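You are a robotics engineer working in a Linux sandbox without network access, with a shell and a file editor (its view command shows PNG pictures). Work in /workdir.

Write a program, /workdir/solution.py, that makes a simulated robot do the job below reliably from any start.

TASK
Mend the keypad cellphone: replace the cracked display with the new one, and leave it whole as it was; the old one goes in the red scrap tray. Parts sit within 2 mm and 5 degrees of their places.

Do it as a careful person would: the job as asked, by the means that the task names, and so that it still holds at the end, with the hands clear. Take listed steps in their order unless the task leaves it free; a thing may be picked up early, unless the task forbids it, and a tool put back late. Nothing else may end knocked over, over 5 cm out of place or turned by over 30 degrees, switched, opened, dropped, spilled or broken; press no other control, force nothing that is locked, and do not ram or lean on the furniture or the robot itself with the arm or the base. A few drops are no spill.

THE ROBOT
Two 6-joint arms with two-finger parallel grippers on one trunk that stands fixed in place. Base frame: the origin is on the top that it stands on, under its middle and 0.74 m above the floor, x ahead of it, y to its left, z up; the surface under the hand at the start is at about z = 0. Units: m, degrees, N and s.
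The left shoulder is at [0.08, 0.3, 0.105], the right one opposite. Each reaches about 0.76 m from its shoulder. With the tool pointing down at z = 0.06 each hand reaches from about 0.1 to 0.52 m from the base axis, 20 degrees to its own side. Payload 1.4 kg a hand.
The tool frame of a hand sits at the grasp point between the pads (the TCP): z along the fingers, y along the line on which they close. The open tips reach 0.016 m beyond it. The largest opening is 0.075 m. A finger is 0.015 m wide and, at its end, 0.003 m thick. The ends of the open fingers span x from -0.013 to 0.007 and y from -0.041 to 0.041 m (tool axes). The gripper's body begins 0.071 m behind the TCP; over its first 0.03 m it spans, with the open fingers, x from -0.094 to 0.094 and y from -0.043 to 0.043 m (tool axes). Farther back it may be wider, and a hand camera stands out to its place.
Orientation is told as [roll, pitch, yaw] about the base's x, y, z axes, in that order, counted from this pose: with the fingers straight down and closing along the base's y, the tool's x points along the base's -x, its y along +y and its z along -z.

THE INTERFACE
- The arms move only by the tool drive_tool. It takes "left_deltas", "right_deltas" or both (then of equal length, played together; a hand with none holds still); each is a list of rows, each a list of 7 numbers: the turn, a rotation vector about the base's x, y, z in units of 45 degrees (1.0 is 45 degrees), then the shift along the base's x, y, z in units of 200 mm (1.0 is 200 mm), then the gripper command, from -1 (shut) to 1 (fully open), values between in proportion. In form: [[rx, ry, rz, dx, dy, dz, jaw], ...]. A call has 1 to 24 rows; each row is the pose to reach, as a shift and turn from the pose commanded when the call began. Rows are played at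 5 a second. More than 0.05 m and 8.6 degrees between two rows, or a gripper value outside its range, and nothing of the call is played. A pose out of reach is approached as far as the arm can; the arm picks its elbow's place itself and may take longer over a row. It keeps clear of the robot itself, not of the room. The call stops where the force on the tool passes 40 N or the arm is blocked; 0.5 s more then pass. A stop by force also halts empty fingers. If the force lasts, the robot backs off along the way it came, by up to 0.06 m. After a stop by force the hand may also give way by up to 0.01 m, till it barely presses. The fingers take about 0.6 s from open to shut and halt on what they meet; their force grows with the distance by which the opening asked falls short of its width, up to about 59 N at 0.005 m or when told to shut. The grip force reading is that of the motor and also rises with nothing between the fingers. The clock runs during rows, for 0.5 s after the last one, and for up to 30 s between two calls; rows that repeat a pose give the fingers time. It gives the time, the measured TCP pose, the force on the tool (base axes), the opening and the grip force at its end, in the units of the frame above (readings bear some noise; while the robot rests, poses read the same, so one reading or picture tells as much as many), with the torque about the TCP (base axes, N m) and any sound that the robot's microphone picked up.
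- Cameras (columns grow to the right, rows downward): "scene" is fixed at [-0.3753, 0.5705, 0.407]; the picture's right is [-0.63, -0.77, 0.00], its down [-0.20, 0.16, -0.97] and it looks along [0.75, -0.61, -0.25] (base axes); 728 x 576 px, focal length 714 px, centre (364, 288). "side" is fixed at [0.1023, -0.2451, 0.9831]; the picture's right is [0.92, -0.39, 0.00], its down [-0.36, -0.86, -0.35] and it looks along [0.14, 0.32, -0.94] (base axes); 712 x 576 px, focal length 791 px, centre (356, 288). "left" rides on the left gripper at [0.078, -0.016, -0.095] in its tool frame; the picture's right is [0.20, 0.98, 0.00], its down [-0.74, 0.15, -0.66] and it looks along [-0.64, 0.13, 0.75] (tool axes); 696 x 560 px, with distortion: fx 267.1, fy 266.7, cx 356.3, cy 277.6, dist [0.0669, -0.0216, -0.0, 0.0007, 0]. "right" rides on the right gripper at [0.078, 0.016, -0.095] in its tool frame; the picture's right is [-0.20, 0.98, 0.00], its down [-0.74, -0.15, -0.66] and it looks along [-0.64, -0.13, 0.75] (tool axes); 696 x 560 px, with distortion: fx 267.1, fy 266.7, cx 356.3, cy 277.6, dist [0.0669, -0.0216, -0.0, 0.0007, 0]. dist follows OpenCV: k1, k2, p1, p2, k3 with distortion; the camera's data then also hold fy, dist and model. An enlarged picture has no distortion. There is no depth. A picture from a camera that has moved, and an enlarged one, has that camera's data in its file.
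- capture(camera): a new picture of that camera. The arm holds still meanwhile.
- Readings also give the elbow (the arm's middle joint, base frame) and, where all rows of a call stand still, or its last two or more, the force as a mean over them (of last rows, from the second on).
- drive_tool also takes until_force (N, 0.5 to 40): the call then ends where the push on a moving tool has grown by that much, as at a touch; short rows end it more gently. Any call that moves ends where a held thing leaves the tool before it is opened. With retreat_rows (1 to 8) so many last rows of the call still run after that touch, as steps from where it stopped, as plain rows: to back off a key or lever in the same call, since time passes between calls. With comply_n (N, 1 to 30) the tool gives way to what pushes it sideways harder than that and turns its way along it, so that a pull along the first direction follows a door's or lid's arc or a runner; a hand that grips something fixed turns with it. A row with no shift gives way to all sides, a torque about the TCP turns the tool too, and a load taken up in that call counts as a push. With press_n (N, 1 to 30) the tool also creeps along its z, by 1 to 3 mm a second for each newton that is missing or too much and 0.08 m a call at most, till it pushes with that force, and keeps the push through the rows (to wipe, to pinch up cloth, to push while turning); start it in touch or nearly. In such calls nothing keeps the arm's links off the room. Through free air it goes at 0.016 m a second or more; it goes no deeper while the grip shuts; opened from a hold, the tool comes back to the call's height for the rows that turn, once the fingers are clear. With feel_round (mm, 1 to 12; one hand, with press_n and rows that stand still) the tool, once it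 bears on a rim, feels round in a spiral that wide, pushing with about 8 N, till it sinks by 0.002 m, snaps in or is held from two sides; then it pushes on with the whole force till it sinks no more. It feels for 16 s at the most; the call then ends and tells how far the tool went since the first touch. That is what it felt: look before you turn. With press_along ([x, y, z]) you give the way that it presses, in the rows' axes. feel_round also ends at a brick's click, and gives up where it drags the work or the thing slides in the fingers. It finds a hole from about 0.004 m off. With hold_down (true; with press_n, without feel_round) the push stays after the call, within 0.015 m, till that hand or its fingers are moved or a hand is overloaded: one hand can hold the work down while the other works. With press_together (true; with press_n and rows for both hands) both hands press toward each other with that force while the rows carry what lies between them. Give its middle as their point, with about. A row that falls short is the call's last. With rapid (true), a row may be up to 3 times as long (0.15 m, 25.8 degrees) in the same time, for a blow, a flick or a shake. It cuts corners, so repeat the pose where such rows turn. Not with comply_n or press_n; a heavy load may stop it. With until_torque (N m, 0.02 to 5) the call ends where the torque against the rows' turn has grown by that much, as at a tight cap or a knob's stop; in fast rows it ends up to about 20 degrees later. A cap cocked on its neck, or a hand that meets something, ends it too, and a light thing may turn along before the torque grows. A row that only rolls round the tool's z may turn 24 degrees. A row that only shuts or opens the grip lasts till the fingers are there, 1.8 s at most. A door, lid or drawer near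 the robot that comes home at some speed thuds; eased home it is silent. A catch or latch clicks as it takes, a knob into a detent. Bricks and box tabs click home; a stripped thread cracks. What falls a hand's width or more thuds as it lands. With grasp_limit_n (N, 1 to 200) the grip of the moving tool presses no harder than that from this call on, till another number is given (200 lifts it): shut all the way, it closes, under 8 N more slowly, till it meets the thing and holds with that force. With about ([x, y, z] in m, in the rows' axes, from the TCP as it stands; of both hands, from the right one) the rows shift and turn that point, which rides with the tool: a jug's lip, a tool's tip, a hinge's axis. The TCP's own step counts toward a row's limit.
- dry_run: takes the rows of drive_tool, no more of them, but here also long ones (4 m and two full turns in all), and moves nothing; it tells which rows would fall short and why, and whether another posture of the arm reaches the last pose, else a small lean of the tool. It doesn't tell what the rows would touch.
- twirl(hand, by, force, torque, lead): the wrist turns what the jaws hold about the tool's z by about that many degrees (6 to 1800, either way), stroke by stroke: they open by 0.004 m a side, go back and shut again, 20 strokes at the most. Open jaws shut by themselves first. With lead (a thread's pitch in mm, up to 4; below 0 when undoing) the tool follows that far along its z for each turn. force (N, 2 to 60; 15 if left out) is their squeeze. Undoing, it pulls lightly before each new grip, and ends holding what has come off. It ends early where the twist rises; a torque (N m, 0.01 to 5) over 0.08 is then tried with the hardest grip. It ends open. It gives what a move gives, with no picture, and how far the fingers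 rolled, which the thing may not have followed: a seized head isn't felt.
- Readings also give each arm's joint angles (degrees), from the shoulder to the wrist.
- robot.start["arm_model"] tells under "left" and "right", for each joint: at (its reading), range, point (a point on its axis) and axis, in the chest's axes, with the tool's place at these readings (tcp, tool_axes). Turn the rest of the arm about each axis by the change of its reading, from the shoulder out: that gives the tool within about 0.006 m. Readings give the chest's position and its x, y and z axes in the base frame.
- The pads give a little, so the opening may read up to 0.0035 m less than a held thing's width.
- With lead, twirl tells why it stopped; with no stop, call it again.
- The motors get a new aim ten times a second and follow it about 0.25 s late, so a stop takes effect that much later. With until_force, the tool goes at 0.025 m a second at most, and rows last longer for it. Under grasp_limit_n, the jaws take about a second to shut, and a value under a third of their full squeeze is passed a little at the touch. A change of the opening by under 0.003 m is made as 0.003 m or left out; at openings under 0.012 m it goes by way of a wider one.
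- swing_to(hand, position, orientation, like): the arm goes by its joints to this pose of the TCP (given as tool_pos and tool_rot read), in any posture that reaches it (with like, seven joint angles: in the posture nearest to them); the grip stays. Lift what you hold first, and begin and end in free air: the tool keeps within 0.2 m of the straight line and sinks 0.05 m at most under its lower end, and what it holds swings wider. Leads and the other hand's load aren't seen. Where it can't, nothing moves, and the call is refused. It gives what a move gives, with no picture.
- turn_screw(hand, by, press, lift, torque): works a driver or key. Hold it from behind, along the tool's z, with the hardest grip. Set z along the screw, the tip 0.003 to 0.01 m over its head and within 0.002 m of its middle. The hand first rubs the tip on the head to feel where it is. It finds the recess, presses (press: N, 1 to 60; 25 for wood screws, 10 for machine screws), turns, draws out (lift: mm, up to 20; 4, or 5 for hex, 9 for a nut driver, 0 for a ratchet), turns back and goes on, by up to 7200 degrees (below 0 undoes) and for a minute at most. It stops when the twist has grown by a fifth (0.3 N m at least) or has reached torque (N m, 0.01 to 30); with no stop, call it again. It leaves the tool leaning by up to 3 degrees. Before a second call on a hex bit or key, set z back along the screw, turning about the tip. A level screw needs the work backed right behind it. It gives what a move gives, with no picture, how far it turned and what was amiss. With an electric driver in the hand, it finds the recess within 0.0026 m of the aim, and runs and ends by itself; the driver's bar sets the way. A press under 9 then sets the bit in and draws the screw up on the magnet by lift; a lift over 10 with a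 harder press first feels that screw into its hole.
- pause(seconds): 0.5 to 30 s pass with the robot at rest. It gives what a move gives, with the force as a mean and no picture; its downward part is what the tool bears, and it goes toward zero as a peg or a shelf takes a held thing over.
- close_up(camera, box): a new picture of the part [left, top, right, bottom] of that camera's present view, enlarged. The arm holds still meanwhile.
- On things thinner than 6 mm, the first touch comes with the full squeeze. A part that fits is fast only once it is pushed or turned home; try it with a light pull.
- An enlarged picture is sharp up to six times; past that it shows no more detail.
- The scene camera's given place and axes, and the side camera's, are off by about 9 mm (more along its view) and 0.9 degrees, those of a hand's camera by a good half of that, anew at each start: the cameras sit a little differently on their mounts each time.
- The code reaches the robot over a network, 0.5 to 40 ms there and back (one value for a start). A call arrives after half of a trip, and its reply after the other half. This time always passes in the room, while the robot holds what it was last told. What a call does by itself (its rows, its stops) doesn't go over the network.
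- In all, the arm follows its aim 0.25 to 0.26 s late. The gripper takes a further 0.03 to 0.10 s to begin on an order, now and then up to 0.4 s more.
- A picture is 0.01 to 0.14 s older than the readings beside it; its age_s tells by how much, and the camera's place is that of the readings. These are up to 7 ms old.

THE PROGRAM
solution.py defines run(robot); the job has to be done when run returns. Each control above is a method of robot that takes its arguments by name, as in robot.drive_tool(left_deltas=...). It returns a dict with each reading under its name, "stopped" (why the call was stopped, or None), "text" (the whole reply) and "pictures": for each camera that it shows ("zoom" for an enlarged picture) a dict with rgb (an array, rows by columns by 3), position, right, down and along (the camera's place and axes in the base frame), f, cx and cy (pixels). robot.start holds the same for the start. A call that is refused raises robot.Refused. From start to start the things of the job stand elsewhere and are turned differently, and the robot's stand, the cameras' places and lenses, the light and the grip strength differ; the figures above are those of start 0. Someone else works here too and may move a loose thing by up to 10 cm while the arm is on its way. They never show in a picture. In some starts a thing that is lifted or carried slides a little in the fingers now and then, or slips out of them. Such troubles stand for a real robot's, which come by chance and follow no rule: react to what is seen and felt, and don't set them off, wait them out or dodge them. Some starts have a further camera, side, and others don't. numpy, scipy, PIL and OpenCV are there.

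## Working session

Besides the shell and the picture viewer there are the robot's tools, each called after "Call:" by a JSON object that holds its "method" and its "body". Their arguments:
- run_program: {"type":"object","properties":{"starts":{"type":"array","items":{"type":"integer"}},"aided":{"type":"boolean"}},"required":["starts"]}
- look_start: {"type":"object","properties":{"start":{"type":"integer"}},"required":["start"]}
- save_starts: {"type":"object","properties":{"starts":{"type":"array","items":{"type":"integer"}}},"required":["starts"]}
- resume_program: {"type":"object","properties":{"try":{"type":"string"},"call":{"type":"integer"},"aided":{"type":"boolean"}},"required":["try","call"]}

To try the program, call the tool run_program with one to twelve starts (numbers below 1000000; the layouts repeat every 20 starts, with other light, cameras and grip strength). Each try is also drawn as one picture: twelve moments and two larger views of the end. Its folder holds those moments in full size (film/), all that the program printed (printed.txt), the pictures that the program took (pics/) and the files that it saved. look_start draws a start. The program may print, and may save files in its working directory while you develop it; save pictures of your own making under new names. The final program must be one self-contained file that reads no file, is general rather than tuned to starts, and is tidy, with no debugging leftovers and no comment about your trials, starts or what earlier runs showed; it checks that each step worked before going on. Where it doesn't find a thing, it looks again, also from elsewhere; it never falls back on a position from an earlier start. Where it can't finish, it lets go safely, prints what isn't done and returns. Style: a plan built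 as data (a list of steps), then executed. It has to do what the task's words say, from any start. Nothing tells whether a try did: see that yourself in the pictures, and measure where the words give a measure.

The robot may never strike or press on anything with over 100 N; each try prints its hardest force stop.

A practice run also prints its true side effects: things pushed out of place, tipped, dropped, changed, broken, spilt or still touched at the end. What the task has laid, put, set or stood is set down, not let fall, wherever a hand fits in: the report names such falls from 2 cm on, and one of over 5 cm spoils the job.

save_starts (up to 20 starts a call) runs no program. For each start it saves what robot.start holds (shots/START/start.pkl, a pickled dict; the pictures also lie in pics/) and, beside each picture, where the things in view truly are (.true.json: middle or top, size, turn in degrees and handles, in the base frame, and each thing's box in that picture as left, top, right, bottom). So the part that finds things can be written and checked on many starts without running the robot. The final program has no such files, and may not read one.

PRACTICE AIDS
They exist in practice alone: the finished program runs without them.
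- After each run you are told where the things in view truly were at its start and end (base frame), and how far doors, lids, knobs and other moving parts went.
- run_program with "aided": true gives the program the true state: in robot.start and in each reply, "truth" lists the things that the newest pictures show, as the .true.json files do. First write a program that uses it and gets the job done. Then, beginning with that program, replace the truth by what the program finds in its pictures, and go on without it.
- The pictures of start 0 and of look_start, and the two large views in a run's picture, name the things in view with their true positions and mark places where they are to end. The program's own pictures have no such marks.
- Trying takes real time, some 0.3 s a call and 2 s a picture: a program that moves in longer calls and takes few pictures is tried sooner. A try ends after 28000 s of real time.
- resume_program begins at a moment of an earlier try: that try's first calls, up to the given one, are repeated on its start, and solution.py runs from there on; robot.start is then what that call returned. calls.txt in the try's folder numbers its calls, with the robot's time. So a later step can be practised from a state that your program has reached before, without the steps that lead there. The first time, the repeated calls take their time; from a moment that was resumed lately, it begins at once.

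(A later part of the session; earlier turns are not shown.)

```bash
cd /workdir; python3 -c "
import json,glob,pickle
for s in range(20):
    seen={}
    for f in glob.glob(f'shots/{s}/pics/*.true.json'):
        d=json.load(open(f))
        items=d if isinstance(d,list) else d.get('things',d)
        for t in items:
            seen[t['name']]=t
    d=pickle.load(open(f'shots/{s}/start.pkl','rb'))
    print('---',s,list(d['pictures']), d['pictures']['scene']['position'], d['pictures'].get('side',{}).get('position'), d['chest position'] if 'chest position' in d else '')
    for n,t in sorted(seen.items()): print('  ',{k:v for k,v in t.items() if k!='box'})
"; pip list 2>/dev/null
```

```text
--- 0 ['scene', 'right', 'left', 'side'] [-0.3753  0.5705  0.407 ] [ 0.1023 -0.2451  0.9831] [-0.0, -0.0, 0.1051]
   {'name': 'grey chassis', 'centre': [0.305, 0.11, 0.031], 'size': [0.112, 0.047, 0.012], 'yaw': -90.0, 'tilt': 0, 'foot_top_z': [0.025, 0.037]}
   {'name': 'leaflet', 'centre': [0.567, 0.212, 0.133], 'size': [0.42, 0.193, 0.265], 'yaw': -77.0, 'tilt': 0, 'foot_top_z': [0.0, 0.265]}
   {'name': 'new display', 'centre': [0.192, 0.005, 0.014], 'size': [0.044, 0.035, 0.004], 'yaw': -107.0, 'tilt': 0, 'foot_top_z': [0.012, 0.016]}
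   {'name': 'red back cover', 'centre': [0.305, 0.11, 0.035], 'size': [0.113, 0.048, 0.007], 'yaw': -90.0, 'tilt': 0, 'foot_top_z': [0.031, 0.039]}
   {'name': 'red scrap tray', 'centre': [0.365, -0.12, 0.013], 'size': [0.13, 0.1, 0.025], 'yaw': -90.0, 'tilt': 0, 'foot_top_z': [0.0, 0.025]}
   {'name': 'ribbed parts rest', 'centre': [0.3, 0.335, 0.006], 'size': [0.15, 0.22, 0.012], 'yaw': -90.0, 'tilt': 0, 'foot_top_z': [0.0, 0.012]}
   {'name': 'scrap', 'top': [0.365, -0.12, 0.004], 'size': [0.124, 0.094], 'yaw': -90.0}
   {'name': 'spare part rest', 'centre': [0.192, 0.005, 0.006], 'size': [0.08, 0.07, 0.012], 'yaw': -107.0, 'tilt': 0, 'foot_top_z': [0.0, 0.012]}
--- 1 ['scene', 'right', 'left', 'side'] [-0.4649 -0.9631  0.4352] [-0.0873 -0.0512  0.9807] [0.0001, -0.0001, 0.1051]
   {'name': 'grey chassis', 'centre': [0.255, 0.21, 0.031], 'size': [0.112, 0.047, 0.012], 'yaw': -90.0, 'tilt': 0, 'foot_top_z': [0.025, 0.037]}
   {'name': 'leaflet', 'centre': [0.528, 0.156, 0.133], 'size': [0.42, 0.193, 0.265], 'yaw': -80.0, 'tilt': 0, 'foot_top_z': [0.0, 0.265]}
   {'name': 'new display', 'centre': [0.132, 0.017, 0.014], 'size': [0.044, 0.035, 0.004], 'yaw': -120.0, 'tilt': 0, 'foot_top_z': [0.012, 0.016]}
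   {'name': 'red back cover', 'centre': [0.255, 0.21, 0.035], 'size': [0.113, 0.048, 0.007], 'yaw': -90.0, 'tilt': 0, 'foot_top_z': [0.031, 0.039]}
   {'name': 'red scrap tray', 'centre': [0.315, -0.02, 0.013], 'size': [0.13, 0.1, 0.025], 'yaw': -90.0, 'tilt': 0, 'foot_top_z': [0.0, 0.025]}
   {'name': 'ribbed parts rest', 'centre': [0.25, 0.435, 0.006], 'size': [0.15, 0.22, 0.012], 'yaw': -90.0, 'tilt': 0, 'foot_top_z': [0.0, 0.012]}
   {'name': 'scrap', 'top': [0.315, -0.02, 0.004], 'size': [0.124, 0.094], 'yaw': -90.0}
   {'name': 'spare part rest', 'centre': [0.132, 0.017, 0.006], 'size': [0.08, 0.07, 0.012], 'yaw': -120.0, 'tilt': 0, 'foot_top_z': [0.0, 0.012]}
--- 2 ['scene', 'right', 'left', 'side'] [ 0.0087 -0.8195  0.3908] [-0.1002 -0.0247  1.3673] [0.0001, 0.0, 0.1051]
   {'name': 'grey chassis', 'centre': [0.355, 0.01, 0.031], 'size': [0.112, 0.047, 0.012], 'yaw': -90.0, 'tilt': 0, 'foot_top_z': [0.025, 0.037]}
   {'name': 'leaflet', 'centre': [0.579, 0.1, 0.133], 'size': [0.42, 0.193, 0.265], 'yaw': -91.0, 'tilt': 0, 'foot_top_z': [0.0, 0.265]}
   {'name': 'new display', 'centre': [0.167, -0.149, 0.014], 'size': [0.044, 0.035, 0.004], 'yaw': -127.0, 'tilt': 0, 'foot_top_z': [0.012, 0.016]}
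   {'name': 'red back cover', 'centre': [0.355, 0.01, 0.035], 'size': [0.113, 0.048, 0.007], 'yaw': -90.0, 'tilt': 0, 'foot_top_z': [0.031, 0.039]}
   {'name': 'red scrap tray', 'centre': [0.415, -0.22, 0.013], 'size': [0.13, 0.1, 0.025], 'yaw': -90.0, 'tilt': 0, 'foot_top_z': [0.0, 0.025]}
   {'name': 'ribbed parts rest', 'centre': [0.35, 0.235, 0.006], 'size': [0.15, 0.22, 0.012], 'yaw': -90.0, 'tilt': 0, 'foot_top_z': [0.0, 0.012]}
   {'name': 'scrap', 'top': [0.415, -0.22, 0.004], 'size': [0.124, 0.094], 'yaw': -90.0}
   {'name': 'spare part rest', 'centre': [0.167, -0.149, 0.006], 'size': [0.08, 0.07, 0.012], 'yaw': -127.0, 'tilt': 0, 'foot_top_z': [0.0, 0.012]}
--- 3 ['scene', 'right', 'left', 'side'] [-0.3465 -0.5471  0.5302] [0.0144 0.1383 1.0208] [-0.0001, -0.0003, 0.105]
   {'name': 'grey chassis', 'centre': [0.355, 0.16, 0.031], 'size': [0.112, 0.047, 0.012], 'yaw': -90.0, 'tilt': 0, 'foot_top_z': [0.025, 0.037]}
   {'name': 'leaflet', 'centre': [0.627, 0.099, 0.133], 'size': [0.42, 0.193, 0.265], 'yaw': -101.0, 'tilt': 0, 'foot_top_z': [0.0, 0.265]}
   {'name': 'new display', 'centre': [0.175, 0.039, 0.014], 'size': [0.044, 0.035, 0.004], 'yaw': -109.0, 'tilt': 0, 'foot_top_z': [0.012, 0.016]}
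   {'name': 'red back cover', 'centre': [0.355, 0.16, 0.035], 'size': [0.113, 0.048, 0.007], 'yaw': -90.0, 'tilt': 0, 'foot_top_z': [0.031, 0.039]}
   {'name': 'red scrap tray', 'centre': [0.415, -0.07, 0.013], 'size': [0.13, 0.1, 0.025], 'yaw': -90.0, 'tilt': 0, 'foot_top_z': [0.0, 0.025]}
   {'name': 'ribbed parts rest', 'centre': [0.35, 0.385, 0.006], 'size': [0.15, 0.22, 0.012], 'yaw': -90.0, 'tilt': 0, 'foot_top_z': [0.0, 0.012]}
   {'name': 'scrap', 'top': [0.415, -0.07, 0.004], 'size': [0.124, 0.094], 'yaw': -90.0}
   {'name': 'spare part rest', 'centre': [0.175, 0.039, 0.006], 'size': [0.08, 0.07, 0.012], 'yaw': -109.0, 'tilt': 0, 'foot_top_z': [0.0, 0.012]}
--- 4 ['scene', 'right', 'left', 'side'] [-0.2348 -0.7497  0.3966] [-0.0629 -0.2147  1.0223] [-0.0001, -0.0001, 0.1049]
   {'name': 'grey chassis', 'centre': [0.255, 0.11, 0.031], 'size': [0.112, 0.047, 0.012], 'yaw': -90.0, 'tilt': 0, 'foot_top_z': [0.025, 0.037]}
   {'name': 'leaflet', 'centre': [0.543, 0.197, 0.133], 'size': [0.42, 0.193, 0.265], 'yaw': -92.0, 'tilt': 0, 'foot_top_z': [0.0, 0.265]}
   {'name': 'new display', 'centre': [0.124, 0.001, 0.014], 'size': [0.044, 0.035, 0.004], 'yaw': -91.0, 'tilt': 0, 'foot_top_z': [0.012, 0.016]}
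   {'name': 'red back cover', 'centre': [0.255, 0.11, 0.035], 'size': [0.113, 0.048, 0.007], 'yaw': -90.0, 'tilt': 0, 'foot_top_z': [0.031, 0.039]}
   {'name': 'red scrap tray', 'centre': [0.315, -0.12, 0.013], 'size': [0.13, 0.1, 0.025], 'yaw': -90.0, 'tilt': 0, 'foot_top_z': [0.0, 0.025]}
   {'name': 'ribbed parts rest', 'centre': [0.25, 0.335, 0.006], 'size': [0.15, 0.22, 0.012], 'yaw': -90.0, 'tilt': 0, 'foot_top_z': [0.0, 0.012]}
   {'name': 'scrap', 'top': [0.315, -0.12, 0.004], 'size': [0.124, 0.094], 'yaw': -90.0}
   {'name': 'spare part rest', 'centre': [0.124, 0.001, 0.006], 'size': [0.08, 0.07, 0.012], 'yaw': -91.0, 'tilt': 0, 'foot_top_z': [0.0, 0.012]}
--- 5 ['scene', 'right', 'left', 'side'] [ 0.0238 -0.8146  0.3482] [ 0.0535 -0.1604  1.0112] [-0.0, 0.0, 0.1048]
   {'name': 'grey chassis', 'centre': [0.355, 0.01, 0.031], 'size': [0.112, 0.047, 0.012], 'yaw': -90.0, 'tilt': 0, 'foot_top_z': [0.025, 0.037]}
   {'name': 'leaflet', 'centre': [0.594, 0.021, 0.133], 'size': [0.42, 0.193, 0.265], 'yaw': -95.0, 'tilt': 0, 'foot_top_z': [0.0, 0.265]}
   {'name': 'new display', 'centre': [0.183, -0.111, 0.014], 'size': [0.044, 0.035, 0.004], 'yaw': -90.0, 'tilt': 0, 'foot_top_z': [0.012, 0.016]}
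   {'name': 'red back cover', 'centre': [0.355, 0.01, 0.035], 'size': [0.113, 0.048, 0.007], 'yaw': -90.0, 'tilt': 0, 'foot_top_z': [0.031, 0.039]}
   {'name': 'red scrap tray', 'centre': [0.415, -0.22, 0.013], 'size': [0.13, 0.1, 0.025], 'yaw': -90.0, 'tilt': 0, 'foot_top_z': [0.0, 0.025]}
   {'name': 'ribbed parts rest', 'centre': [0.35, 0.235, 0.006], 'size': [0.15, 0.22, 0.012], 'yaw': -90.0, 'tilt': 0, 'foot_top_z': [0.0, 0.012]}
   {'name': 'scrap', 'top': [0.415, -0.22, 0.004], 'size': [0.124, 0.094], 'yaw': -90.0}
   {'name': 'spare part rest', 'centre': [0.183, -0.111, 0.006], 'size': [0.08, 0.07, 0.012], 'yaw': -90.0, 'tilt': 0, 'foot_top_z': [0.0, 0.012]}
--- 6 ['scene', 'right', 'left', 'side'] [-0.445  -0.4371  0.4334] [ 0.3719 -0.0341  1.059 ] [-0.0, -0.0001, 0.105]
   {'name': 'grey chassis', 'centre': [0.355, 0.16, 0.031], 'size': [0.112, 0.047, 0.012], 'yaw': -90.0, 'tilt': 0, 'foot_top_z': [0.025, 0.037]}
   {'name': 'leaflet', 'centre': [0.625, 0.124, 0.133], 'size': [0.42, 0.193, 0.265], 'yaw': -104.0, 'tilt': 0, 'foot_top_z': [0.0, 0.265]}
   {'name': 'new display', 'centre': [0.227, 0.094, 0.014], 'size': [0.044, 0.035, 0.004], 'yaw': -116.0, 'tilt': 0, 'foot_top_z': [0.012, 0.016]}
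   {'name': 'red back cover', 'centre': [0.355, 0.16, 0.035], 'size': [0.113, 0.048, 0.007], 'yaw': -90.0, 'tilt': 0, 'foot_top_z': [0.031, 0.039]}
   {'name': 'red scrap tray', 'centre': [0.415, -0.07, 0.013], 'size': [0.13, 0.1, 0.025], 'yaw': -90.0, 'tilt': 0, 'foot_top_z': [0.0, 0.025]}
   {'name': 'ribbed parts rest', 'centre': [0.35, 0.385, 0.006], 'size': [0.15, 0.22, 0.012], 'yaw': -90.0, 'tilt': 0, 'foot_top_z': [0.0, 0.012]}
   {'name': 'scrap', 'top': [0.415, -0.07, 0.004], 'size': [0.124, 0.094], 'yaw': -90.0}
   {'name': 'spare part rest', 'centre': [0.227, 0.094, 0.006], 'size': [0.08, 0.07, 0.012], 'yaw': -116.0, 'tilt': 0, 'foot_top_z': [0.0, 0.012]}
--- 7 ['scene', 'right', 'left', 'side'] [ 0.185  -0.8359  0.3974] [-0.0851 -0.028   0.9847] [-0.0, 0.0, 0.105]
   {'name': 'grey chassis', 'centre': [0.355, 0.06, 0.031], 'size': [0.112, 0.047, 0.012], 'yaw': -90.0, 'tilt': 0, 'foot_top_z': [0.025, 0.037]}
   {'name': 'leaflet', 'centre': [0.648, 0.113, 0.133], 'size': [0.42, 0.193, 0.265], 'yaw': -92.0, 'tilt': 0, 'foot_top_z': [0.0, 0.265]}
   {'name': 'new display', 'centre': [0.203, -0.103, 0.014], 'size': [0.044, 0.035, 0.004], 'yaw': -60.0, 'tilt': 0, 'foot_top_z': [0.012, 0.016]}
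   {'name': 'red back cover', 'centre': [0.355, 0.06, 0.035], 'size': [0.113, 0.048, 0.007], 'yaw': -90.0, 'tilt': 0, 'foot_top_z': [0.031, 0.039]}
   {'name': 'red scrap tray', 'centre': [0.415, -0.17, 0.013], 'size': [0.13, 0.1, 0.025], 'yaw': -90.0, 'tilt': 0, 'foot_top_z': [0.0, 0.025]}
   {'name': 'ribbed parts rest', 'centre': [0.35, 0.285, 0.006], 'size': [0.15, 0.22, 0.012], 'yaw': -90.0, 'tilt': 0, 'foot_top_z': [0.0, 0.012]}
   {'name': 'scrap', 'top': [0.415, -0.17, 0.004], 'size': [0.124, 0.094], 'yaw': -90.0}
   {'name': 'spare part rest', 'centre': [0.203, -0.103, 0.006], 'size': [0.08, 0.07, 0.012], 'yaw': -60.0, 'tilt': 0, 'foot_top_z': [0.0, 0.012]}
--- 8 ['scene', 'right', 'left', 'side'] [ 0.1544 -1.0806  0.53  ] [0.0996 0.0213 0.963 ] [0.0001, -0.0001, 0.1051]
   {'name': 'grey chassis', 'centre': [0.305, 0.11, 0.031], 'size': [0.112, 0.047, 0.012], 'yaw': -90.0, 'tilt': 0, 'foot_top_z': [0.025, 0.037]}
   {'name': 'leaflet', 'centre': [0.584, 0.02, 0.133], 'size': [0.42, 0.193, 0.265], 'yaw': -77.0, 'tilt': 0, 'foot_top_z': [0.0, 0.265]}
   {'name': 'new display', 'centre': [0.204, -0.001, 0.014], 'size': [0.044, 0.035, 0.004], 'yaw': -81.0, 'tilt': 0, 'foot_top_z': [0.012, 0.016]}
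   {'name': 'red back cover', 'centre': [0.305, 0.11, 0.035], 'size': [0.113, 0.048, 0.007], 'yaw': -90.0, 'tilt': 0, 'foot_top_z': [0.031, 0.039]}
   {'name': 'red scrap tray', 'centre': [0.365, -0.12, 0.013], 'size': [0.13, 0.1, 0.025], 'yaw': -90.0, 'tilt': 0, 'foot_top_z': [0.0, 0.025]}
   {'name': 'ribbed parts rest', 'centre': [0.3, 0.335, 0.006], 'size': [0.15, 0.22, 0.012], 'yaw': -90.0, 'tilt': 0, 'foot_top_z': [0.0, 0.012]}
   {'name': 'scrap', 'top': [0.365, -0.12, 0.004], 'size': [0.124, 0.094], 'yaw': -90.0}
   {'name': 'spare part rest', 'centre': [0.204, -0.001, 0.006], 'size': [0.08, 0.07, 0.012], 'yaw': -81.0, 'tilt': 0, 'foot_top_z': [0.0, 0.012]}
--- 9 ['scene', 'right', 'left', 'side'] [-0.7977 -1.1905  0.5594] [ 0.32   -0.1224  1.0641] [0.0001, -0.0, 0.105]
   {'name': 'grey chassis', 'centre': [0.355, 0.21, 0.031], 'size': [0.112, 0.047, 0.012], 'yaw': -90.0, 'tilt': 0, 'foot_top_z': [0.025, 0.037]}
   {'name': 'leaflet', 'centre': [0.641, 0.19, 0.133], 'size': [0.42, 0.193, 0.265], 'yaw': -87.0, 'tilt': 0, 'foot_top_z': [0.0, 0.265]}
   {'name': 'new display', 'centre': [0.191, 0.083, 0.014], 'size': [0.044, 0.035, 0.004], 'yaw': -65.0, 'tilt': 0, 'foot_top_z': [0.012, 0.016]}
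   {'name': 'red back cover', 'centre': [0.355, 0.21, 0.035], 'size': [0.113, 0.048, 0.007], 'yaw': -90.0, 'tilt': 0, 'foot_top_z': [0.031, 0.039]}
   {'name': 'red scrap tray', 'centre': [0.415, -0.02, 0.013], 'size': [0.13, 0.1, 0.025], 'yaw': -90.0, 'tilt': 0, 'foot_top_z': [0.0, 0.025]}
   {'name': 'ribbed parts rest', 'centre': [0.35, 0.435, 0.006], 'size': [0.15, 0.22, 0.012], 'yaw': -90.0, 'tilt': 0, 'foot_top_z': [0.0, 0.012]}
   {'name': 'scrap', 'top': [0.415, -0.02, 0.004], 'size': [0.124, 0.094], 'yaw': -90.0}
   {'name': 'spare part rest', 'centre': [0.191, 0.083, 0.006], 'size': [0.08, 0.07, 0.012], 'yaw': -65.0, 'tilt': 0, 'foot_top_z': [0.0, 0.012]}
--- 10 ['scene', 'right', 'left', 'side'] [-0.3741 -0.5315  0.5338] [0.2498 0.1096 1.0346] [-0.0, -0.0001, 0.1049]
   {'name': 'grey chassis', 'centre': [0.305, 0.06, 0.031], 'size': [0.112, 0.047, 0.012], 'yaw': -90.0, 'tilt': 0, 'foot_top_z': [0.025, 0.037]}
   {'name': 'leaflet', 'centre': [0.558, 0.136, 0.133], 'size': [0.42, 0.193, 0.265], 'yaw': -91.0, 'tilt': 0, 'foot_top_z': [0.0, 0.265]}
   {'name': 'new display', 'centre': [0.184, -0.141, 0.014], 'size': [0.044, 0.035, 0.004], 'yaw': -119.0, 'tilt': 0, 'foot_top_z': [0.012, 0.016]}
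   {'name': 'red back cover', 'centre': [0.305, 0.06, 0.035], 'size': [0.113, 0.048, 0.007], 'yaw': -90.0, 'tilt': 0, 'foot_top_z': [0.031, 0.039]}
   {'name': 'red scrap tray', 'centre': [0.365, -0.17, 0.013], 'size': [0.13, 0.1, 0.025], 'yaw': -90.0, 'tilt': 0, 'foot_top_z': [0.0, 0.025]}
   {'name': 'ribbed parts rest', 'centre': [0.3, 0.285, 0.006], 'size': [0.15, 0.22, 0.012], 'yaw': -90.0, 'tilt': 0, 'foot_top_z': [0.0, 0.012]}
   {'name': 'scrap', 'top': [0.365, -0.17, 0.004], 'size': [0.124, 0.094], 'yaw': -90.0}
   {'name': 'spare part rest', 'centre': [0.184, -0.141, 0.006], 'size': [0.08, 0.07, 0.012], 'yaw': -119.0, 'tilt': 0, 'foot_top_z': [0.0, 0.012]}
--- 11 ['scene', 'right', 'left', 'side'] [-0.0049 -0.7726  0.381 ] [ 0.0207 -0.0881  0.9897] [0.0, -0.0001, 0.105]
   {'name': 'grey chassis', 'centre': [0.355, 0.01, 0.031], 'size': [0.112, 0.047, 0.012], 'yaw': -90.0, 'tilt': 0, 'foot_top_z': [0.025, 0.037]}
   {'name': 'leaflet', 'centre': [0.606, 0.131, 0.133], 'size': [0.42, 0.193, 0.265], 'yaw': -98.0, 'tilt': 0, 'foot_top_z': [0.0, 0.265]}
   {'name': 'new display', 'centre': [0.285, -0.15, 0.014], 'size': [0.044, 0.035, 0.004], 'yaw': -76.0, 'tilt': 0, 'foot_top_z': [0.012, 0.016]}
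   {'name': 'red back cover', 'centre': [0.355, 0.01, 0.035], 'size': [0.113, 0.048, 0.007], 'yaw': -90.0, 'tilt': 0, 'foot_top_z': [0.031, 0.039]}
   {'name': 'red scrap tray', 'centre': [0.415, -0.22, 0.013], 'size': [0.13, 0.1, 0.025], 'yaw': -90.0, 'tilt': 0, 'foot_top_z': [0.0, 0.025]}
   {'name': 'ribbed parts rest', 'centre': [0.35, 0.235, 0.006], 'size': [0.15, 0.22, 0.012], 'yaw': -90.0, 'tilt': 0, 'foot_top_z': [0.0, 0.012]}
   {'name': 'scrap', 'top': [0.415, -0.22, 0.004], 'size': [0.124, 0.094], 'yaw': -90.0}
   {'name': 'spare part rest', 'centre': [0.285, -0.15, 0.006], 'size': [0.08, 0.07, 0.012], 'yaw': -76.0, 'tilt': 0, 'foot_top_z': [0.0, 0.012]}
--- 12 ['scene', 'right', 'left', 'side'] [-0.4516 -0.9437  0.5923] [-0.1771  0.0767  0.9575] [-0.0001, 0.0001, 0.1049]
   {'name': 'grey chassis', 'centre': [0.255, 0.06, 0.031], 'size': [0.112, 0.047, 0.012], 'yaw': -90.0, 'tilt': 0, 'foot_top_z': [0.025, 0.037]}
   {'name': 'leaflet', 'centre': [0.488, 0.045, 0.133], 'size': [0.42, 0.193, 0.265], 'yaw': -92.0, 'tilt': 0, 'foot_top_z': [0.0, 0.265]}
   {'name': 'new display', 'centre': [0.134, -0.021, 0.014], 'size': [0.044, 0.035, 0.004], 'yaw': -54.0, 'tilt': 0, 'foot_top_z': [0.012, 0.016]}
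   {'name': 'red back cover', 'centre': [0.255, 0.06, 0.035], 'size': [0.113, 0.048, 0.007], 'yaw': -90.0, 'tilt': 0, 'foot_top_z': [0.031, 0.039]}
   {'name': 'red scrap tray', 'centre': [0.315, -0.17, 0.013], 'size': [0.13, 0.1, 0.025], 'yaw': -90.0, 'tilt': 0, 'foot_top_z': [0.0, 0.025]}
   {'name': 'ribbed parts rest', 'centre': [0.25, 0.285, 0.006], 'size': [0.15, 0.22, 0.012], 'yaw': -90.0, 'tilt': 0, 'foot_top_z': [0.0, 0.012]}
   {'name': 'scrap', 'top': [0.315, -0.17, 0.004], 'size': [0.124, 0.094], 'yaw': -90.0}
   {'name': 'spare part rest', 'centre': [0.134, -0.021, 0.006], 'size': [0.08, 0.07, 0.012], 'yaw': -54.0, 'tilt': 0, 'foot_top_z': [0.0, 0.012]}
--- 13 ['scene', 'right', 'left', 'side'] [-0.3799 -0.6084  0.4937] [-0.0162  0.0772  1.0618] [-0.0001, 0.0, 0.1049]
   {'name': 'grey chassis', 'centre': [0.255, 0.11, 0.031], 'size': [0.112, 0.047, 0.012], 'yaw': -90.0, 'tilt': 0, 'foot_top_z': [0.025, 0.037]}
   {'name': 'leaflet', 'centre': [0.545, 0.2, 0.133], 'size': [0.42, 0.193, 0.265], 'yaw': -92.0, 'tilt': 0, 'foot_top_z': [0.0, 0.265]}
   {'name': 'new display', 'centre': [0.136, 0.044, 0.014], 'size': [0.044, 0.035, 0.004], 'yaw': -101.0, 'tilt': 0, 'foot_top_z': [0.012, 0.016]}
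   {'name': 'red back cover', 'centre': [0.255, 0.11, 0.035], 'size': [0.113, 0.048, 0.007], 'yaw': -90.0, 'tilt': 0, 'foot_top_z': [0.031, 0.039]}
   {'name': 'red scrap tray', 'centre': [0.315, -0.12, 0.013], 'size': [0.13, 0.1, 0.025], 'yaw': -90.0, 'tilt': 0, 'foot_top_z': [0.0, 0.025]}
   {'name': 'ribbed parts rest', 'centre': [0.25, 0.335, 0.006], 'size': [0.15, 0.22, 0.012], 'yaw': -90.0, 'tilt': 0, 'foot_top_z': [0.0, 0.012]}
   {'name': 'scrap', 'top': [0.315, -0.12, 0.004], 'size': [0.124, 0.094], 'yaw': -90.0}
   {'name': 'spare part rest', 'centre': [0.136, 0.044, 0.006], 'size': [0.08, 0.07, 0.012], 'yaw': -101.0, 'tilt': 0, 'foot_top_z': [0.0, 0.012]}
--- 14 ['scene', 'right', 'left', 'side'] [-0.3049  0.524   0.396 ] [0.1558 0.0998 0.975 ] [0.0, -0.0002, 0.105]
   {'name': 'grey chassis', 'centre': [0.355, 0.11, 0.031], 'size': [0.112, 0.047, 0.012], 'yaw': -90.0, 'tilt': 0, 'foot_top_z': [0.025, 0.037]}
   {'name': 'leaflet', 'centre': [0.634, 0.042, 0.133], 'size': [0.42, 0.193, 0.265], 'yaw': -88.0, 'tilt': 0, 'foot_top_z': [0.0, 0.265]}
   {'name': 'new display', 'centre': [0.232, -0.067, 0.014], 'size': [0.044, 0.035, 0.004], 'yaw': -75.0, 'tilt': 0, 'foot_top_z': [0.012, 0.016]}
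   {'name': 'red back cover', 'centre': [0.355, 0.11, 0.035], 'size': [0.113, 0.048, 0.007], 'yaw': -90.0, 'tilt': 0, 'foot_top_z': [0.031, 0.039]}
   {'name': 'red scrap tray', 'centre': [0.415, -0.12, 0.013], 'size': [0.13, 0.1, 0.025], 'yaw': -90.0, 'tilt': 0, 'foot_top_z': [0.0, 0.025]}
   {'name': 'ribbed parts rest', 'centre': [0.35, 0.335, 0.006], 'size': [0.15, 0.22, 0.012], 'yaw': -90.0, 'tilt': 0, 'foot_top_z': [0.0, 0.012]}
   {'name': 'scrap', 'top': [0.415, -0.12, 0.004], 'size': [0.124, 0.094], 'yaw': -90.0}
   {'name': 'spare part rest', 'centre': [0.232, -0.067, 0.006], 'size': [0.08, 0.07, 0.012], 'yaw': -75.0, 'tilt': 0, 'foot_top_z': [0.0, 0.012]}
--- 15 ['scene', 'right', 'left', 'side'] [-0.422  -0.4942  0.5247] [-0.0366 -0.0902  1.0226] [-0.0002, -0.0001, 0.1048]
   {'name': 'grey chassis', 'centre': [0.305, 0.11, 0.031], 'size': [0.112, 0.047, 0.012], 'yaw': -90.0, 'tilt': 0, 'foot_top_z': [0.025, 0.037]}
   {'name': 'leaflet', 'centre': [0.565, 0.158, 0.133], 'size': [0.42, 0.193, 0.265], 'yaw': -96.0, 'tilt': 0, 'foot_top_z': [0.0, 0.265]}
   {'name': 'new display', 'centre': [0.184, 0.037, 0.014], 'size': [0.044, 0.035, 0.004], 'yaw': -120.0, 'tilt': 0, 'foot_top_z': [0.012, 0.016]}
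   {'name': 'red back cover', 'centre': [0.305, 0.11, 0.035], 'size': [0.113, 0.048, 0.007], 'yaw': -90.0, 'tilt': 0, 'foot_top_z': [0.031, 0.039]}
   {'name': 'red scrap tray', 'centre': [0.365, -0.12, 0.013], 'size': [0.13, 0.1, 0.025], 'yaw': -90.0, 'tilt': 0, 'foot_top_z': [0.0, 0.025]}
   {'name': 'ribbed parts rest', 'centre': [0.3, 0.335, 0.006], 'size': [0.15, 0.22, 0.012], 'yaw': -90.0, 'tilt': 0, 'foot_top_z': [0.0, 0.012]}
   {'name': 'scrap', 'top': [0.365, -0.12, 0.004], 'size': [0.124, 0.094], 'yaw': -90.0}
   {'name': 'spare part rest', 'centre': [0.184, 0.037, 0.006], 'size': [0.08, 0.07, 0.012], 'yaw': -120.0, 'tilt': 0, 'foot_top_z': [0.0, 0.012]}
--- 16 ['scene', 'right', 'left', 'side'] [-0.6365 -1.2256  0.796 ] [-0.0864 -0.0181  0.9914] [0.0001, -0.0001, 0.1049]
   {'name': 'grey chassis', 'centre': [0.305, 0.06, 0.031], 'size': [0.112, 0.047, 0.012], 'yaw': -90.0, 'tilt': 0, 'foot_top_z': [0.025, 0.037]}
   {'name': 'leaflet', 'centre': [0.606, 0.095, 0.133], 'size': [0.42, 0.193, 0.265], 'yaw': -86.0, 'tilt': 0, 'foot_top_z': [0.0, 0.265]}
   {'name': 'new display', 'centre': [0.121, -0.026, 0.014], 'size': [0.044, 0.035, 0.004], 'yaw': -69.0, 'tilt': 0, 'foot_top_z': [0.012, 0.016]}
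   {'name': 'red back cover', 'centre': [0.305, 0.06, 0.035], 'size': [0.113, 0.048, 0.007], 'yaw': -90.0, 'tilt': 0, 'foot_top_z': [0.031, 0.039]}
   {'name': 'red scrap tray', 'centre': [0.365, -0.17, 0.013], 'size': [0.13, 0.1, 0.025], 'yaw': -90.0, 'tilt': 0, 'foot_top_z': [0.0, 0.025]}
   {'name': 'ribbed parts rest', 'centre': [0.3, 0.285, 0.006], 'size': [0.15, 0.22, 0.012], 'yaw': -90.0, 'tilt': 0, 'foot_top_z': [0.0, 0.012]}
   {'name': 'scrap', 'top': [0.365, -0.17, 0.004], 'size': [0.124, 0.094], 'yaw': -90.0}
   {'name': 'spare part rest', 'centre': [0.121, -0.026, 0.006], 'size': [0.08, 0.07, 0.012], 'yaw': -69.0, 'tilt': 0, 'foot_top_z': [0.0, 0.012]}
--- 17 ['scene', 'right', 'left', 'side'] [-0.1699 -0.633   0.5002] [0.0503 0.0248 0.9732] [-0.0, -0.0, 0.1049]
   {'name': 'grey chassis', 'centre': [0.305, 0.06, 0.031], 'size': [0.112, 0.047, 0.012], 'yaw': -90.0, 'tilt': 0, 'foot_top_z': [0.025, 0.037]}
   {'name': 'leaflet', 'centre': [0.57, 0.009, 0.133], 'size': [0.42, 0.193, 0.265], 'yaw': -92.0, 'tilt': 0, 'foot_top_z': [0.0, 0.265]}
   {'name': 'new display', 'centre': [0.189, -0.057, 0.014], 'size': [0.044, 0.035, 0.004], 'yaw': -116.0, 'tilt': 0, 'foot_top_z': [0.012, 0.016]}
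   {'name': 'red back cover', 'centre': [0.305, 0.06, 0.035], 'size': [0.113, 0.048, 0.007], 'yaw': -90.0, 'tilt': 0, 'foot_top_z': [0.031, 0.039]}
   {'name': 'red scrap tray', 'centre': [0.365, -0.17, 0.013], 'size': [0.13, 0.1, 0.025], 'yaw': -90.0, 'tilt': 0, 'foot_top_z': [0.0, 0.025]}
   {'name': 'ribbed parts rest', 'centre': [0.3, 0.285, 0.006], 'size': [0.15, 0.22, 0.012], 'yaw': -90.0, 'tilt': 0, 'foot_top_z': [0.0, 0.012]}
   {'name': 'scrap', 'top': [0.365, -0.17, 0.004], 'size': [0.124, 0.094], 'yaw': -90.0}
   {'name': 'spare part rest', 'centre': [0.189, -0.057, 0.006], 'size': [0.08, 0.07, 0.012], 'yaw': -116.0, 'tilt': 0, 'foot_top_z': [0.0, 0.012]}
--- 18 ['scene', 'right', 'left', 'side'] [-0.3348  0.4978  0.4956] [ 0.1277 -0.0256  1.0135] [0.0, -0.0, 0.105]
   {'name': 'grey chassis', 'centre': [0.355, 0.01, 0.031], 'size': [0.112, 0.047, 0.012], 'yaw': -90.0, 'tilt': 0, 'foot_top_z': [0.025, 0.037]}
   {'name': 'leaflet', 'centre': [0.63, -0.063, 0.133], 'size': [0.42, 0.193, 0.265], 'yaw': -81.0, 'tilt': 0, 'foot_top_z': [0.0, 0.265]}
   {'name': 'new display', 'centre': [0.215, -0.077, 0.014], 'size': [0.044, 0.035, 0.004], 'yaw': -62.0, 'tilt': 0, 'foot_top_z': [0.012, 0.016]}
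   {'name': 'red back cover', 'centre': [0.355, 0.01, 0.035], 'size': [0.113, 0.048, 0.007], 'yaw': -90.0, 'tilt': 0, 'foot_top_z': [0.031, 0.039]}
   {'name': 'red scrap tray', 'centre': [0.415, -0.22, 0.013], 'size': [0.13, 0.1, 0.025], 'yaw': -90.0, 'tilt': 0, 'foot_top_z': [0.0, 0.025]}
   {'name': 'ribbed parts rest', 'centre': [0.35, 0.235, 0.006], 'size': [0.15, 0.22, 0.012], 'yaw': -90.0, 'tilt': 0, 'foot_top_z': [0.0, 0.012]}
   {'name': 'scrap', 'top': [0.415, -0.22, 0.004], 'size': [0.124, 0.094], 'yaw': -90.0}
   {'name': 'spare part rest', 'centre': [0.215, -0.077, 0.006], 'size': [0.08, 0.07, 0.012], 'yaw': -62.0, 'tilt': 0, 'foot_top_z': [0.0, 0.012]}
--- 19 ['scene', 'right', 'left', 'side'] [ 0.2373 -0.8531  0.3187] [ 0.0954 -0.3021  0.9854] [0.0, 0.0001, 0.105]
   {'name': 'grey chassis', 'centre': [0.355, 0.11, 0.031], 'size': [0.112, 0.047, 0.012], 'yaw': -90.0, 'tilt': 0, 'foot_top_z': [0.025, 0.037]}
   {'name': 'leaflet', 'centre': [0.627, 0.161, 0.133], 'size': [0.42, 0.193, 0.265], 'yaw': -89.0, 'tilt': 0, 'foot_top_z': [0.0, 0.265]}
   {'name': 'new display', 'centre': [0.236, 0.005, 0.014], 'size': [0.044, 0.035, 0.004], 'yaw': -111.0, 'tilt': 0, 'foot_top_z': [0.012, 0.016]}
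   {'name': 'red back cover', 'centre': [0.355, 0.11, 0.035], 'size': [0.113, 0.048, 0.007], 'yaw': -90.0, 'tilt': 0, 'foot_top_z': [0.031, 0.039]}
   {'name': 'red scrap tray', 'centre': [0.415, -0.12, 0.013], 'size': [0.13, 0.1, 0.025], 'yaw': -90.0, 'tilt': 0, 'foot_top_z': [0.0, 0.025]}
   {'name': 'ribbed parts rest', 'centre': [0.35, 0.335, 0.006], 'size': [0.15, 0.22, 0.012], 'yaw': -90.0, 'tilt': 0, 'foot_top_z': [0.0, 0.012]}
   {'name': 'scrap', 'top': [0.415, -0.12, 0.004], 'size': [0.124, 0.094], 'yaw': -90.0}
   {'name': 'spare part rest', 'centre': [0.236, 0.005, 0.006], 'size': [0.08, 0.07, 0.012], 'yaw': -111.0, 'tilt': 0, 'foot_top_z': [0.0, 0.012]}
```

```bash
cd /workdir; mkdir -p v; python3 -c "
import cv2,numpy as np
for cam in ['scene','side']:
    ims=[]
    for s in range(20):
        im=cv2.imread(f'shots/{s}/pics/000_{cam}.png'); im=cv2.resize(im,(380,300),interpolation=cv2.INTER_AREA); cv2.putText(im,str(s),(5,20),0,0.7,(0,255,255),2); ims.append(im)
    cv2.imwrite(f'v/m_{cam}.png',np.vstack([np.hstack(ims[i*5:i*5+5]) for i in range(4)]))
"
```

```text
(no output)
```

View /workdir/v/m_scene.png

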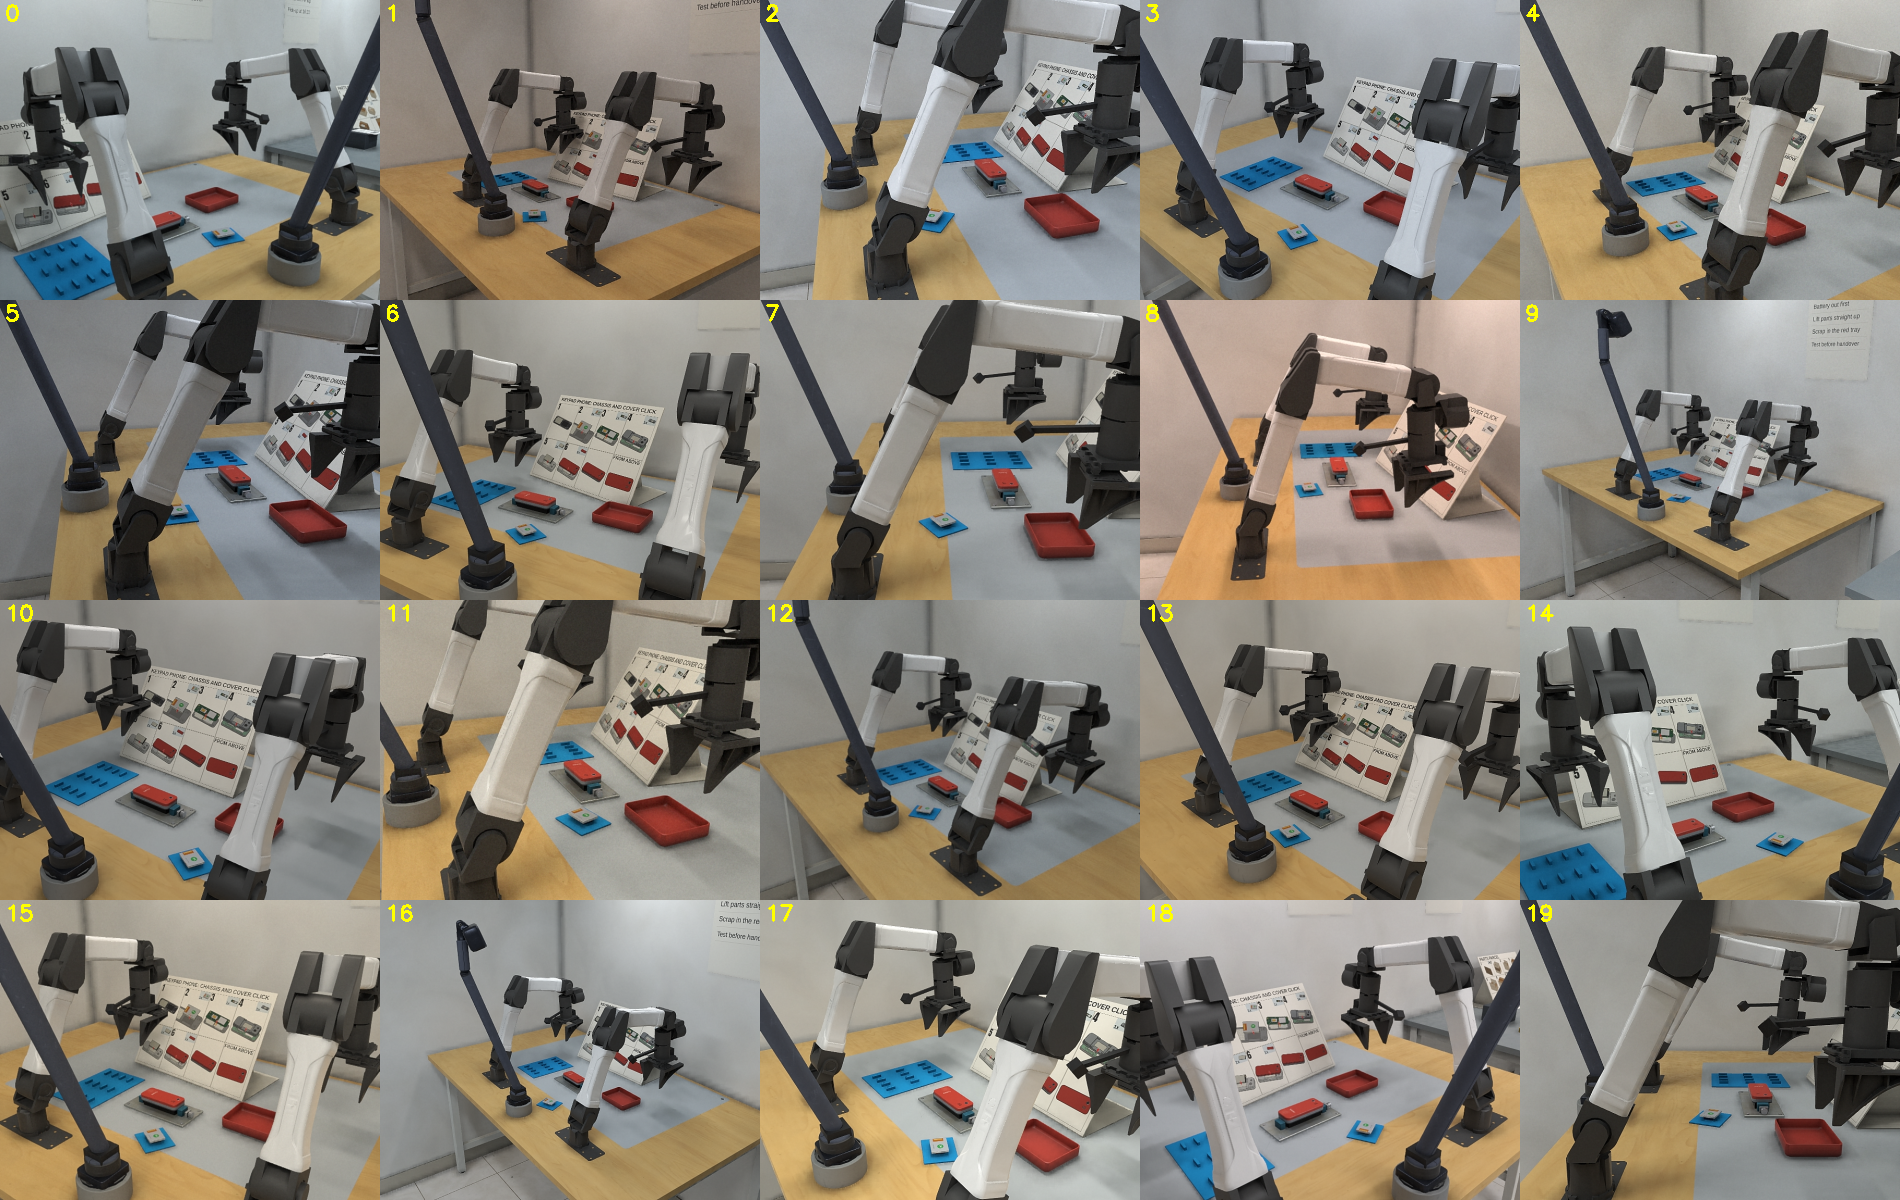

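View /workdir/v/m_side.png

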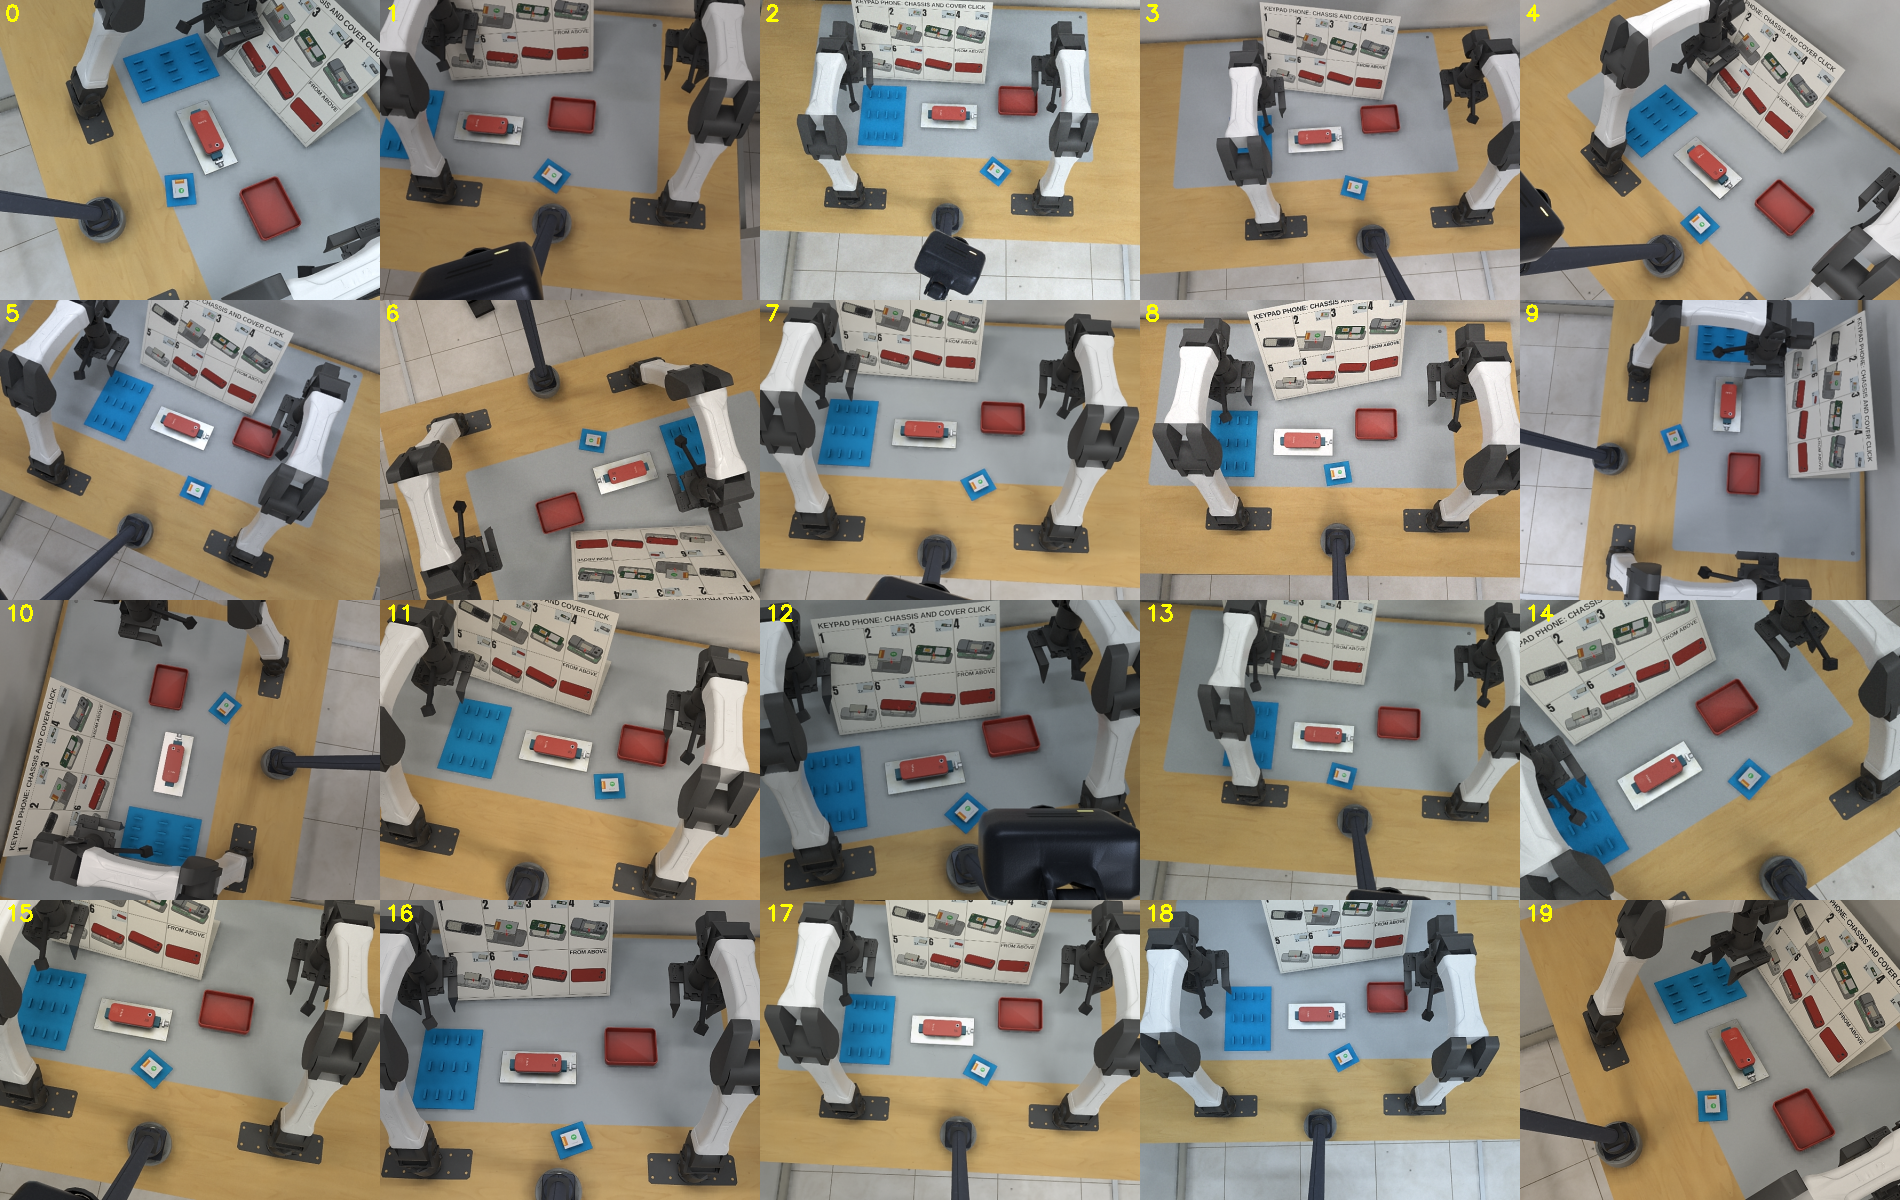

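```bash
cd /workdir; cat > solution.py <<'EOF'
import numpy as np, cv2
def proj(p,X):
    d=np.array(X)-p['position']; z=d@p['along']
    return p['cx']+p['f']*(d@p['right'])/z, p['cy']+p['f']*(d@p['down'])/z
def run(robot):
    print([m for m in dir(robot) if not m.startswith('_')])
    P=robot.start['pictures']
    T={t['name']:t for t in robot.start['truth']} if isinstance(robot.start['truth'],list) else None
    print(robot.start['truth'])
    def cu(cam,box,name):
        r=robot.close_up(camera=cam,box=[int(b) for b in box])
        z=r['pictures']['zoom']
        print(name,r['text'],{k:(v if k!='rgb' else v.shape) for k,v in z.items()})
        cv2.imwrite(name+'.png',z['rgb'][:,:,::-1])
    cu('scene',[310,170,530,380],'leaf')
    cu('scene',[325,190,435,290],'leaf1')
    cu('scene',[420,190,530,290],'leaf2')
    cu('scene',[310,270,420,360],'leaf3')
    cu('scene',[400,280,510,380],'leaf4')
    for cam in ['scene','side']:
        for n in ['red back cover','new display','ribbed parts rest']:
            u,v=proj(P[cam],T[n]['centre']); h={'red back cover':75,'new display':40,'ribbed parts rest':100}[n]
            cu(cam,[max(0,u-h),v-h*.8,min(700,u+h),v+h*.8],cam+'_'+n.split()[0])
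EOF
```

```text
(no output)
```

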